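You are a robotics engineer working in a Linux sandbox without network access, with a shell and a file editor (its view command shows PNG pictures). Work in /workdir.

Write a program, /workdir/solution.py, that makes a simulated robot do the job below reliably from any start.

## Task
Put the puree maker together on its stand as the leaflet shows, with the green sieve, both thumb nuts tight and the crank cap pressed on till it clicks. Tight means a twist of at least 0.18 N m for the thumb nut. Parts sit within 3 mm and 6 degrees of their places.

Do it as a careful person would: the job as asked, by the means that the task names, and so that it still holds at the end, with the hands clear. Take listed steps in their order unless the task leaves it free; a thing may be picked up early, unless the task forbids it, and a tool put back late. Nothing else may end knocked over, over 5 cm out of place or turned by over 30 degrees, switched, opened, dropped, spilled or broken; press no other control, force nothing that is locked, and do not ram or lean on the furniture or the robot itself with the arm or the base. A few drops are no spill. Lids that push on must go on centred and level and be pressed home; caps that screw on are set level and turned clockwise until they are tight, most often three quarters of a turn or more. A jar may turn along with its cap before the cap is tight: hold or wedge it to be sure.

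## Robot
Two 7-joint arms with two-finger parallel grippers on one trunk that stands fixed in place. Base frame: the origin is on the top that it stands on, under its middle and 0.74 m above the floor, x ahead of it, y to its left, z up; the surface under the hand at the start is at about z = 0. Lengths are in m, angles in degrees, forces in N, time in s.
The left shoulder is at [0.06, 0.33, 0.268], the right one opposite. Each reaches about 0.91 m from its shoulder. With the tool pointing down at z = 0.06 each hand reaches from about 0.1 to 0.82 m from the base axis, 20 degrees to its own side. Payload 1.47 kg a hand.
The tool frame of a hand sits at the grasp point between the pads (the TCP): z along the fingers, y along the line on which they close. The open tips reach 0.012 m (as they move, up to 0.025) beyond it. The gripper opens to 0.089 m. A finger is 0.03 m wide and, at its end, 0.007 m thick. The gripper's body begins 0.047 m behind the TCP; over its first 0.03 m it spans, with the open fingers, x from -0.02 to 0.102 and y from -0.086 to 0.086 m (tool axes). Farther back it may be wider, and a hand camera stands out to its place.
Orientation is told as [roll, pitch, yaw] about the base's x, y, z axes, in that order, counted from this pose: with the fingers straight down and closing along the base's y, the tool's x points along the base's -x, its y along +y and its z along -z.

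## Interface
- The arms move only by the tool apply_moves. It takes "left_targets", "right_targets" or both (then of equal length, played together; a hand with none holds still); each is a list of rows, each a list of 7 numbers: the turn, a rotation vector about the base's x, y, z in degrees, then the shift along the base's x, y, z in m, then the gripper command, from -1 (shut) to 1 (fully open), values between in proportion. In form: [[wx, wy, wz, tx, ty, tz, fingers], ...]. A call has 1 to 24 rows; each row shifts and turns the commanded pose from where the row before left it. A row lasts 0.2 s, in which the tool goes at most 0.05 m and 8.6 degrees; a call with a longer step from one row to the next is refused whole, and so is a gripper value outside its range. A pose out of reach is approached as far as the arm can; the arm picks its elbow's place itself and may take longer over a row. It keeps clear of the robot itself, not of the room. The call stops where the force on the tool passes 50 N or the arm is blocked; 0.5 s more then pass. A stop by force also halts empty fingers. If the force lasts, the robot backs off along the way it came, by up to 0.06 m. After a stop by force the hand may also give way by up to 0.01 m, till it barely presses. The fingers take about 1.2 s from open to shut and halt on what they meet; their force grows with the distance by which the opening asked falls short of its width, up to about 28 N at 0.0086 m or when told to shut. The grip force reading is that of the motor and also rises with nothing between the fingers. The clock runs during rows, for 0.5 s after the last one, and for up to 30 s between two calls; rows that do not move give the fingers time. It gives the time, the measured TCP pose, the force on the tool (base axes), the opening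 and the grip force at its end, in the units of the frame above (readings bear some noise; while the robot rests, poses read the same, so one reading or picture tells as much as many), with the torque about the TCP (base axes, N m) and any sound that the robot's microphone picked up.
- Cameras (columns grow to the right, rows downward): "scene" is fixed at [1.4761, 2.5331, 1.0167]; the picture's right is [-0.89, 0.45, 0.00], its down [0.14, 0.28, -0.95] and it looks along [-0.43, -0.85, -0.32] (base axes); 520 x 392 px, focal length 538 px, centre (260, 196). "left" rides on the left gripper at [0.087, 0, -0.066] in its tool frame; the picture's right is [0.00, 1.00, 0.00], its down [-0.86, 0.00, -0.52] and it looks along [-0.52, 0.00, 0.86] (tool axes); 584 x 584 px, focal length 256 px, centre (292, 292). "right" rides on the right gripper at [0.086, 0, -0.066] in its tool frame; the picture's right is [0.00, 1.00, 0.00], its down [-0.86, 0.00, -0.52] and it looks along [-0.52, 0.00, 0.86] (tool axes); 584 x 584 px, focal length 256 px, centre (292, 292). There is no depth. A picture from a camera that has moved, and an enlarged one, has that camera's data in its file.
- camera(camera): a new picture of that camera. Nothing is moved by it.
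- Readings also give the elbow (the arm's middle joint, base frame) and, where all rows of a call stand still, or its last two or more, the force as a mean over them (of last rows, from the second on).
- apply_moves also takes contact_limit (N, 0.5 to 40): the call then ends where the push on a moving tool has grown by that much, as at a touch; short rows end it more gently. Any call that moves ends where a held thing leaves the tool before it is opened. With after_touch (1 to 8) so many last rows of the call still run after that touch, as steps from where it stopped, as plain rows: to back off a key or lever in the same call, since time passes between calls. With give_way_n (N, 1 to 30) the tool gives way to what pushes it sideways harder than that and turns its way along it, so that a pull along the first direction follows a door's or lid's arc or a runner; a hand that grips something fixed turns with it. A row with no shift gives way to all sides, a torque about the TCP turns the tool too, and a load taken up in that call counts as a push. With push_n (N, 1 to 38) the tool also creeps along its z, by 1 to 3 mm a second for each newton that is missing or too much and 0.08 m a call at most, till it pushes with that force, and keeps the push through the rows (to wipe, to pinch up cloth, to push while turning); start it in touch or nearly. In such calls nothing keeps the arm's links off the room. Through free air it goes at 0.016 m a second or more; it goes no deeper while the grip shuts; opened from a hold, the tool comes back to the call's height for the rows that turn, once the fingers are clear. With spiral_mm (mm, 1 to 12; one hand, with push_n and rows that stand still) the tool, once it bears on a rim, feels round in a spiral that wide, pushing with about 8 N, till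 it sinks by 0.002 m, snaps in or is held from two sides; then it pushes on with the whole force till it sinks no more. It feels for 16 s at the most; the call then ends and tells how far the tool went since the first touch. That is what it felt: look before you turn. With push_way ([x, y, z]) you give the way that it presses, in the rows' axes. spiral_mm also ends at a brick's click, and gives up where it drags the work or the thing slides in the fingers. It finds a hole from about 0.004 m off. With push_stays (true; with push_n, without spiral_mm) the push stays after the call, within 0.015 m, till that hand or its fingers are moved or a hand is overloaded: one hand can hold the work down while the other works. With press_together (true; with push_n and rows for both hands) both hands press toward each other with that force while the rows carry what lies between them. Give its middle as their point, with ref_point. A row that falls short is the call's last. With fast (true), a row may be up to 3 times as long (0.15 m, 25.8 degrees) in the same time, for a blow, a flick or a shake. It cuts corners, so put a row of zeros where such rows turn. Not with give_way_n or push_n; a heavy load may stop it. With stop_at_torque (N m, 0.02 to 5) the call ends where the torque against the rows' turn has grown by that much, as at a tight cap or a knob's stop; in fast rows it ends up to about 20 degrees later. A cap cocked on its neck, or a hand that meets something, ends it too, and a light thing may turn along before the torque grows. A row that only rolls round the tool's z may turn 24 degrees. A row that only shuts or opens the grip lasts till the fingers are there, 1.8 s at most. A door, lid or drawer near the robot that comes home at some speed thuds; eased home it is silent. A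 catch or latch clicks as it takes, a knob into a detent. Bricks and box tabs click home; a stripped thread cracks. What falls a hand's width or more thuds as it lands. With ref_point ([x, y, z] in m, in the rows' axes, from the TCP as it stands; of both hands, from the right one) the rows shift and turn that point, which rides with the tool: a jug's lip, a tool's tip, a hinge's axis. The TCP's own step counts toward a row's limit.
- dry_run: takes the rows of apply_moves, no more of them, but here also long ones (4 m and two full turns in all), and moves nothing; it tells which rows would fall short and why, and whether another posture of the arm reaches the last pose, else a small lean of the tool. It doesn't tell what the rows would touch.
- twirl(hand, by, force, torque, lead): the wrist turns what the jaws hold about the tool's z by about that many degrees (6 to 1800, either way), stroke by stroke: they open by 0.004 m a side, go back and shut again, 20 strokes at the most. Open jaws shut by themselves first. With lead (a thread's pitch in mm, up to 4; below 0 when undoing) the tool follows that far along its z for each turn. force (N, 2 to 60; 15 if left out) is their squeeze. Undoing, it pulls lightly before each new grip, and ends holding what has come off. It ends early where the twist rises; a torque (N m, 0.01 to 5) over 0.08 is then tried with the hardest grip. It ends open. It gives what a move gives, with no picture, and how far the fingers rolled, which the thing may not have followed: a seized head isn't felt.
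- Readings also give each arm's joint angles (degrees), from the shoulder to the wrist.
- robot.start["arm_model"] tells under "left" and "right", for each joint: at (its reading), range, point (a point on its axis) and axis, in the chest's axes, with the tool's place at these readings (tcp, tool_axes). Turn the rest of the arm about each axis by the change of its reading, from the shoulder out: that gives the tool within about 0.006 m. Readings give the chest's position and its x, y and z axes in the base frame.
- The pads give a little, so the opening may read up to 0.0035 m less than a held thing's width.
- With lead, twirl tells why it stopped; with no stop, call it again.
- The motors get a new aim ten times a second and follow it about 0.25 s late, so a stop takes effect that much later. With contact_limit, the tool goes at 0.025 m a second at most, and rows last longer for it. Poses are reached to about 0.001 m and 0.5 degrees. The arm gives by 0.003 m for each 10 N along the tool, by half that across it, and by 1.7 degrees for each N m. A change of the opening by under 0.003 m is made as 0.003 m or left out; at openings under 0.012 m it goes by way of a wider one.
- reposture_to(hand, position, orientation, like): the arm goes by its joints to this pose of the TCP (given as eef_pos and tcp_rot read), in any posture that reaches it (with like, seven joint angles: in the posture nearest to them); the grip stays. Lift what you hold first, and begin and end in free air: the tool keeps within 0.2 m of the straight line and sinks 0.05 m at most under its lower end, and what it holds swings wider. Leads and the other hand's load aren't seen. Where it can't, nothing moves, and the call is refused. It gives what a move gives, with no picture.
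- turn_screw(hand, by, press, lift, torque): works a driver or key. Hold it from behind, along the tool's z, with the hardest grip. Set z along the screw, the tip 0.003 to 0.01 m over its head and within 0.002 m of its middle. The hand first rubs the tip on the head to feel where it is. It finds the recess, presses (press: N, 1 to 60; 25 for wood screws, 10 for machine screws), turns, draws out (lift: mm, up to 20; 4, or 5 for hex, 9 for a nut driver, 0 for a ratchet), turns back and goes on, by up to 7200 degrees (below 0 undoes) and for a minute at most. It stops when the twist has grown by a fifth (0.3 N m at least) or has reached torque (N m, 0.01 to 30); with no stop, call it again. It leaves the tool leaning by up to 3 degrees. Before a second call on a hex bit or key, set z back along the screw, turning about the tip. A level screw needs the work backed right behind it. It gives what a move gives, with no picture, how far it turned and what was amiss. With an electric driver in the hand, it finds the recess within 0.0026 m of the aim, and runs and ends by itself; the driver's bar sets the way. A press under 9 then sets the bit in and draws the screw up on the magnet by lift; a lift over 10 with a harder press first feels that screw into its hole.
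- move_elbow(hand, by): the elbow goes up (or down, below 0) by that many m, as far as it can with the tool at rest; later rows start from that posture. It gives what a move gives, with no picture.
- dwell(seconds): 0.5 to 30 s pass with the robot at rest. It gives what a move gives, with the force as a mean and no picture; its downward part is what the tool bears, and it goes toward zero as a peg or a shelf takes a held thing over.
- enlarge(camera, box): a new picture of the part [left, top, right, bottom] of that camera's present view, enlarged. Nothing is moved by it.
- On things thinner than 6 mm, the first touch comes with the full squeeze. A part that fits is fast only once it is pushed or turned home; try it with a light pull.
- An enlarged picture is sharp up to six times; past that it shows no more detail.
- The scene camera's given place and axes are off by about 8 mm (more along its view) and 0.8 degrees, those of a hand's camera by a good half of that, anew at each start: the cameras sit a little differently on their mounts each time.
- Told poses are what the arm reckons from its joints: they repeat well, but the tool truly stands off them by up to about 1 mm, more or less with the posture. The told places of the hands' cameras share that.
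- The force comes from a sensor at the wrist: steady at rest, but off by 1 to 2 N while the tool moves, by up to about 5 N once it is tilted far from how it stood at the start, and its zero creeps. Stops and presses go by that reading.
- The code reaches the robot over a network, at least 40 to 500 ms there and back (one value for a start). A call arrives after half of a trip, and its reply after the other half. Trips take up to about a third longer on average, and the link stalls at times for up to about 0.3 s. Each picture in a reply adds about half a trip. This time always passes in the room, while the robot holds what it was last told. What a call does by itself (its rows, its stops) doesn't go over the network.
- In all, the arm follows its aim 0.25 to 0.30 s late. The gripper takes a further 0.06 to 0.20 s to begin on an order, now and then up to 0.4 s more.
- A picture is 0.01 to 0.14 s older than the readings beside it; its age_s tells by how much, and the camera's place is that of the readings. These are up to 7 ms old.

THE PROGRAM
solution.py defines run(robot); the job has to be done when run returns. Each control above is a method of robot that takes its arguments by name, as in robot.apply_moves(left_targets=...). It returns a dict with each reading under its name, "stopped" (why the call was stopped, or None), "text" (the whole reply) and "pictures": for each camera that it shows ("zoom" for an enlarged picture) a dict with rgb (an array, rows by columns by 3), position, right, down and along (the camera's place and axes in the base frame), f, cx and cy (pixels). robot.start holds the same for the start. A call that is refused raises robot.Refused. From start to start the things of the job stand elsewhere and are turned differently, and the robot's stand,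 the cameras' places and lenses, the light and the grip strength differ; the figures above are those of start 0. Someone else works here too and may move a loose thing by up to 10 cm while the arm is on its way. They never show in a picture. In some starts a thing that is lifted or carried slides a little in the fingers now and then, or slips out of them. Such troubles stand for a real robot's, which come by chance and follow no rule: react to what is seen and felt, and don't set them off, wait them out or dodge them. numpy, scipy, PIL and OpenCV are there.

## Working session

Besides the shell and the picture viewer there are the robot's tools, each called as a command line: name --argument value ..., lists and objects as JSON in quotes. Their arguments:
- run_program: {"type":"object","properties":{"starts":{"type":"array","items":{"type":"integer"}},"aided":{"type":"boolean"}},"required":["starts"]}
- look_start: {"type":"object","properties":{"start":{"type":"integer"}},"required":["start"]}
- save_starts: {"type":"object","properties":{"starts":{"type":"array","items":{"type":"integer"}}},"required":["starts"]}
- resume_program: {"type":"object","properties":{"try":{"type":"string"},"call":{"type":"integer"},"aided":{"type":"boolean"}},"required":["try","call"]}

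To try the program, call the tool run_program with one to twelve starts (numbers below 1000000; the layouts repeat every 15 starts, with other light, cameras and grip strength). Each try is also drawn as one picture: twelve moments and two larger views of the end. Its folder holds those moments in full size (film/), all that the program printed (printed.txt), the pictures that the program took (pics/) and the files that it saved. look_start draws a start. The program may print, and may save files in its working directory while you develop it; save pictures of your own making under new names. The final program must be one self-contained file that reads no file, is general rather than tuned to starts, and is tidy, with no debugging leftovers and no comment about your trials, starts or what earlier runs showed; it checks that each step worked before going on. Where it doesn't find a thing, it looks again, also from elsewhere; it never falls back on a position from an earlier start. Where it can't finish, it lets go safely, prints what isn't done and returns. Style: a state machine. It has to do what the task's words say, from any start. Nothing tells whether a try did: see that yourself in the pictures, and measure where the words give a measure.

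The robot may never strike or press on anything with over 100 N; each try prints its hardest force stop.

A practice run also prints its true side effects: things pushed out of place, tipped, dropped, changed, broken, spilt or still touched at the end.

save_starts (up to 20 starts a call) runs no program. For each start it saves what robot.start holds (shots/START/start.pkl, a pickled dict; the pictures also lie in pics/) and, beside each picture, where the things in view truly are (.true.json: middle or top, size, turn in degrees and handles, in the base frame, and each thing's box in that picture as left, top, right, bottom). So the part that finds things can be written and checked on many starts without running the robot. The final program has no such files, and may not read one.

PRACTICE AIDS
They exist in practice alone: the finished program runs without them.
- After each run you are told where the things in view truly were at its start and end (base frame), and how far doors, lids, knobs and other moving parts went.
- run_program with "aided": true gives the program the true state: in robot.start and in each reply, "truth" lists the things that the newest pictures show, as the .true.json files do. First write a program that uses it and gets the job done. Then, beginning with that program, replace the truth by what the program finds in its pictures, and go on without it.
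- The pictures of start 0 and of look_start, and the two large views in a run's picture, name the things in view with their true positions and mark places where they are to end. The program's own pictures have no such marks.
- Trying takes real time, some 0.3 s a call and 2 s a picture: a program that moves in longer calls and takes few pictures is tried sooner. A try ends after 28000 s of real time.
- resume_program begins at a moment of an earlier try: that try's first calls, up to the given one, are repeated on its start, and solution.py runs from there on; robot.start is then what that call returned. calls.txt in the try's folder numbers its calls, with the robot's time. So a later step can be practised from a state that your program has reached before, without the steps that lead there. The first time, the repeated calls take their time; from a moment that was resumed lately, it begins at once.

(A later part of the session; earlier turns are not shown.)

View /workdir/tmp/a.png

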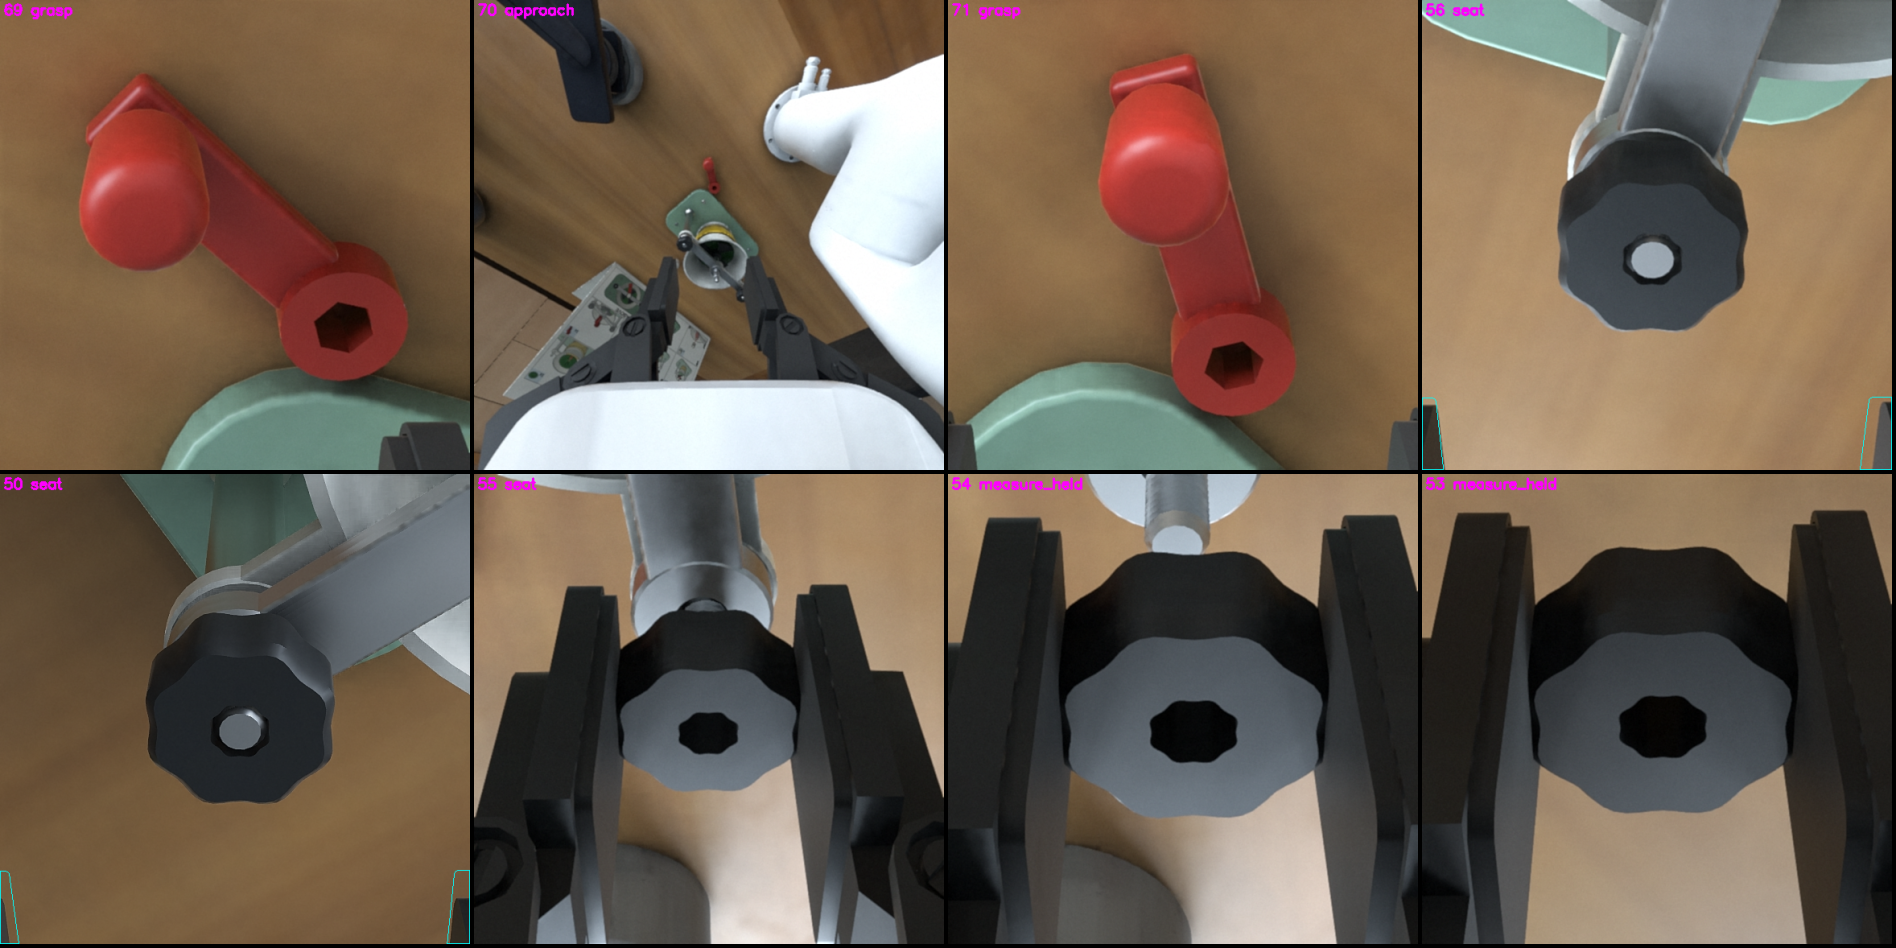

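```bash
cd /workdir; python3 rv.py 009_start1 55 57 -58 65 66 67 -68 -52
```

```text
Traceback (most recent call last):
  File "/workdir/rv.py", line 15, in <module>
    v=getv(sys.argv[1],abs(n)); im=v.rgb; d=v.d
  File "/workdir/rv.py", line 7, in getv
    d=pickle.load(open(f'{rundir(run)}/v/{n:03d}.pkl','rb')); h=FH(d['side']); h.mount=P(d['mount']); h.gain=d['gain']; h.pose=P(d['tool']); h.width=d['width']; h.stand=P(d['stand'])
                  ~~~~^^^^^^^^^^^^^^^^^^^^^^^^^^^^^^^^^^^^^
FileNotFoundError: [Errno 2] No such file or directory: 'runs/009_start11/v/055.pkl'
```

View /workdir/tmp/a.png

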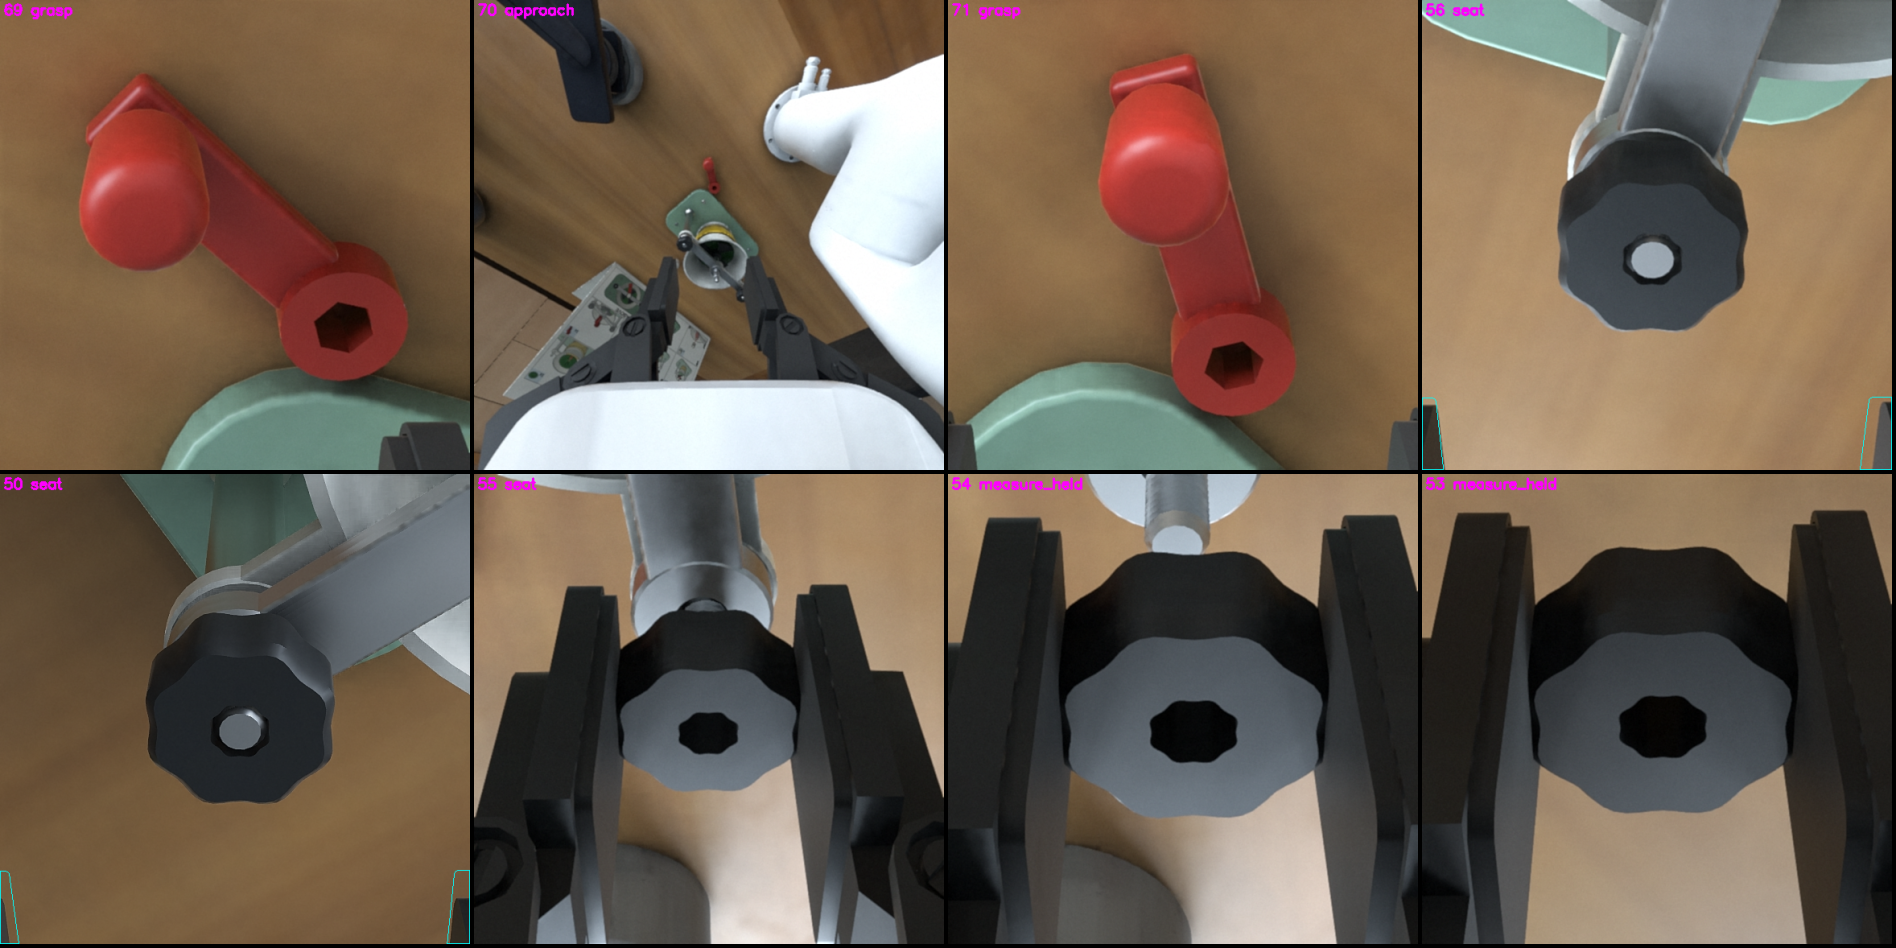

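```bash
cd /workdir; sed -i "s|^def rundir.*|def rundir(r): return 'runs/'+r.replace('_','_start') if '_' in r else sorted(glob.glob(f'runs/{r}*'))[-1]|" rv.py; python3 rv.py 009_1 55 57 -58 65 66 67 -68 -52
```

```text
(no output)
```

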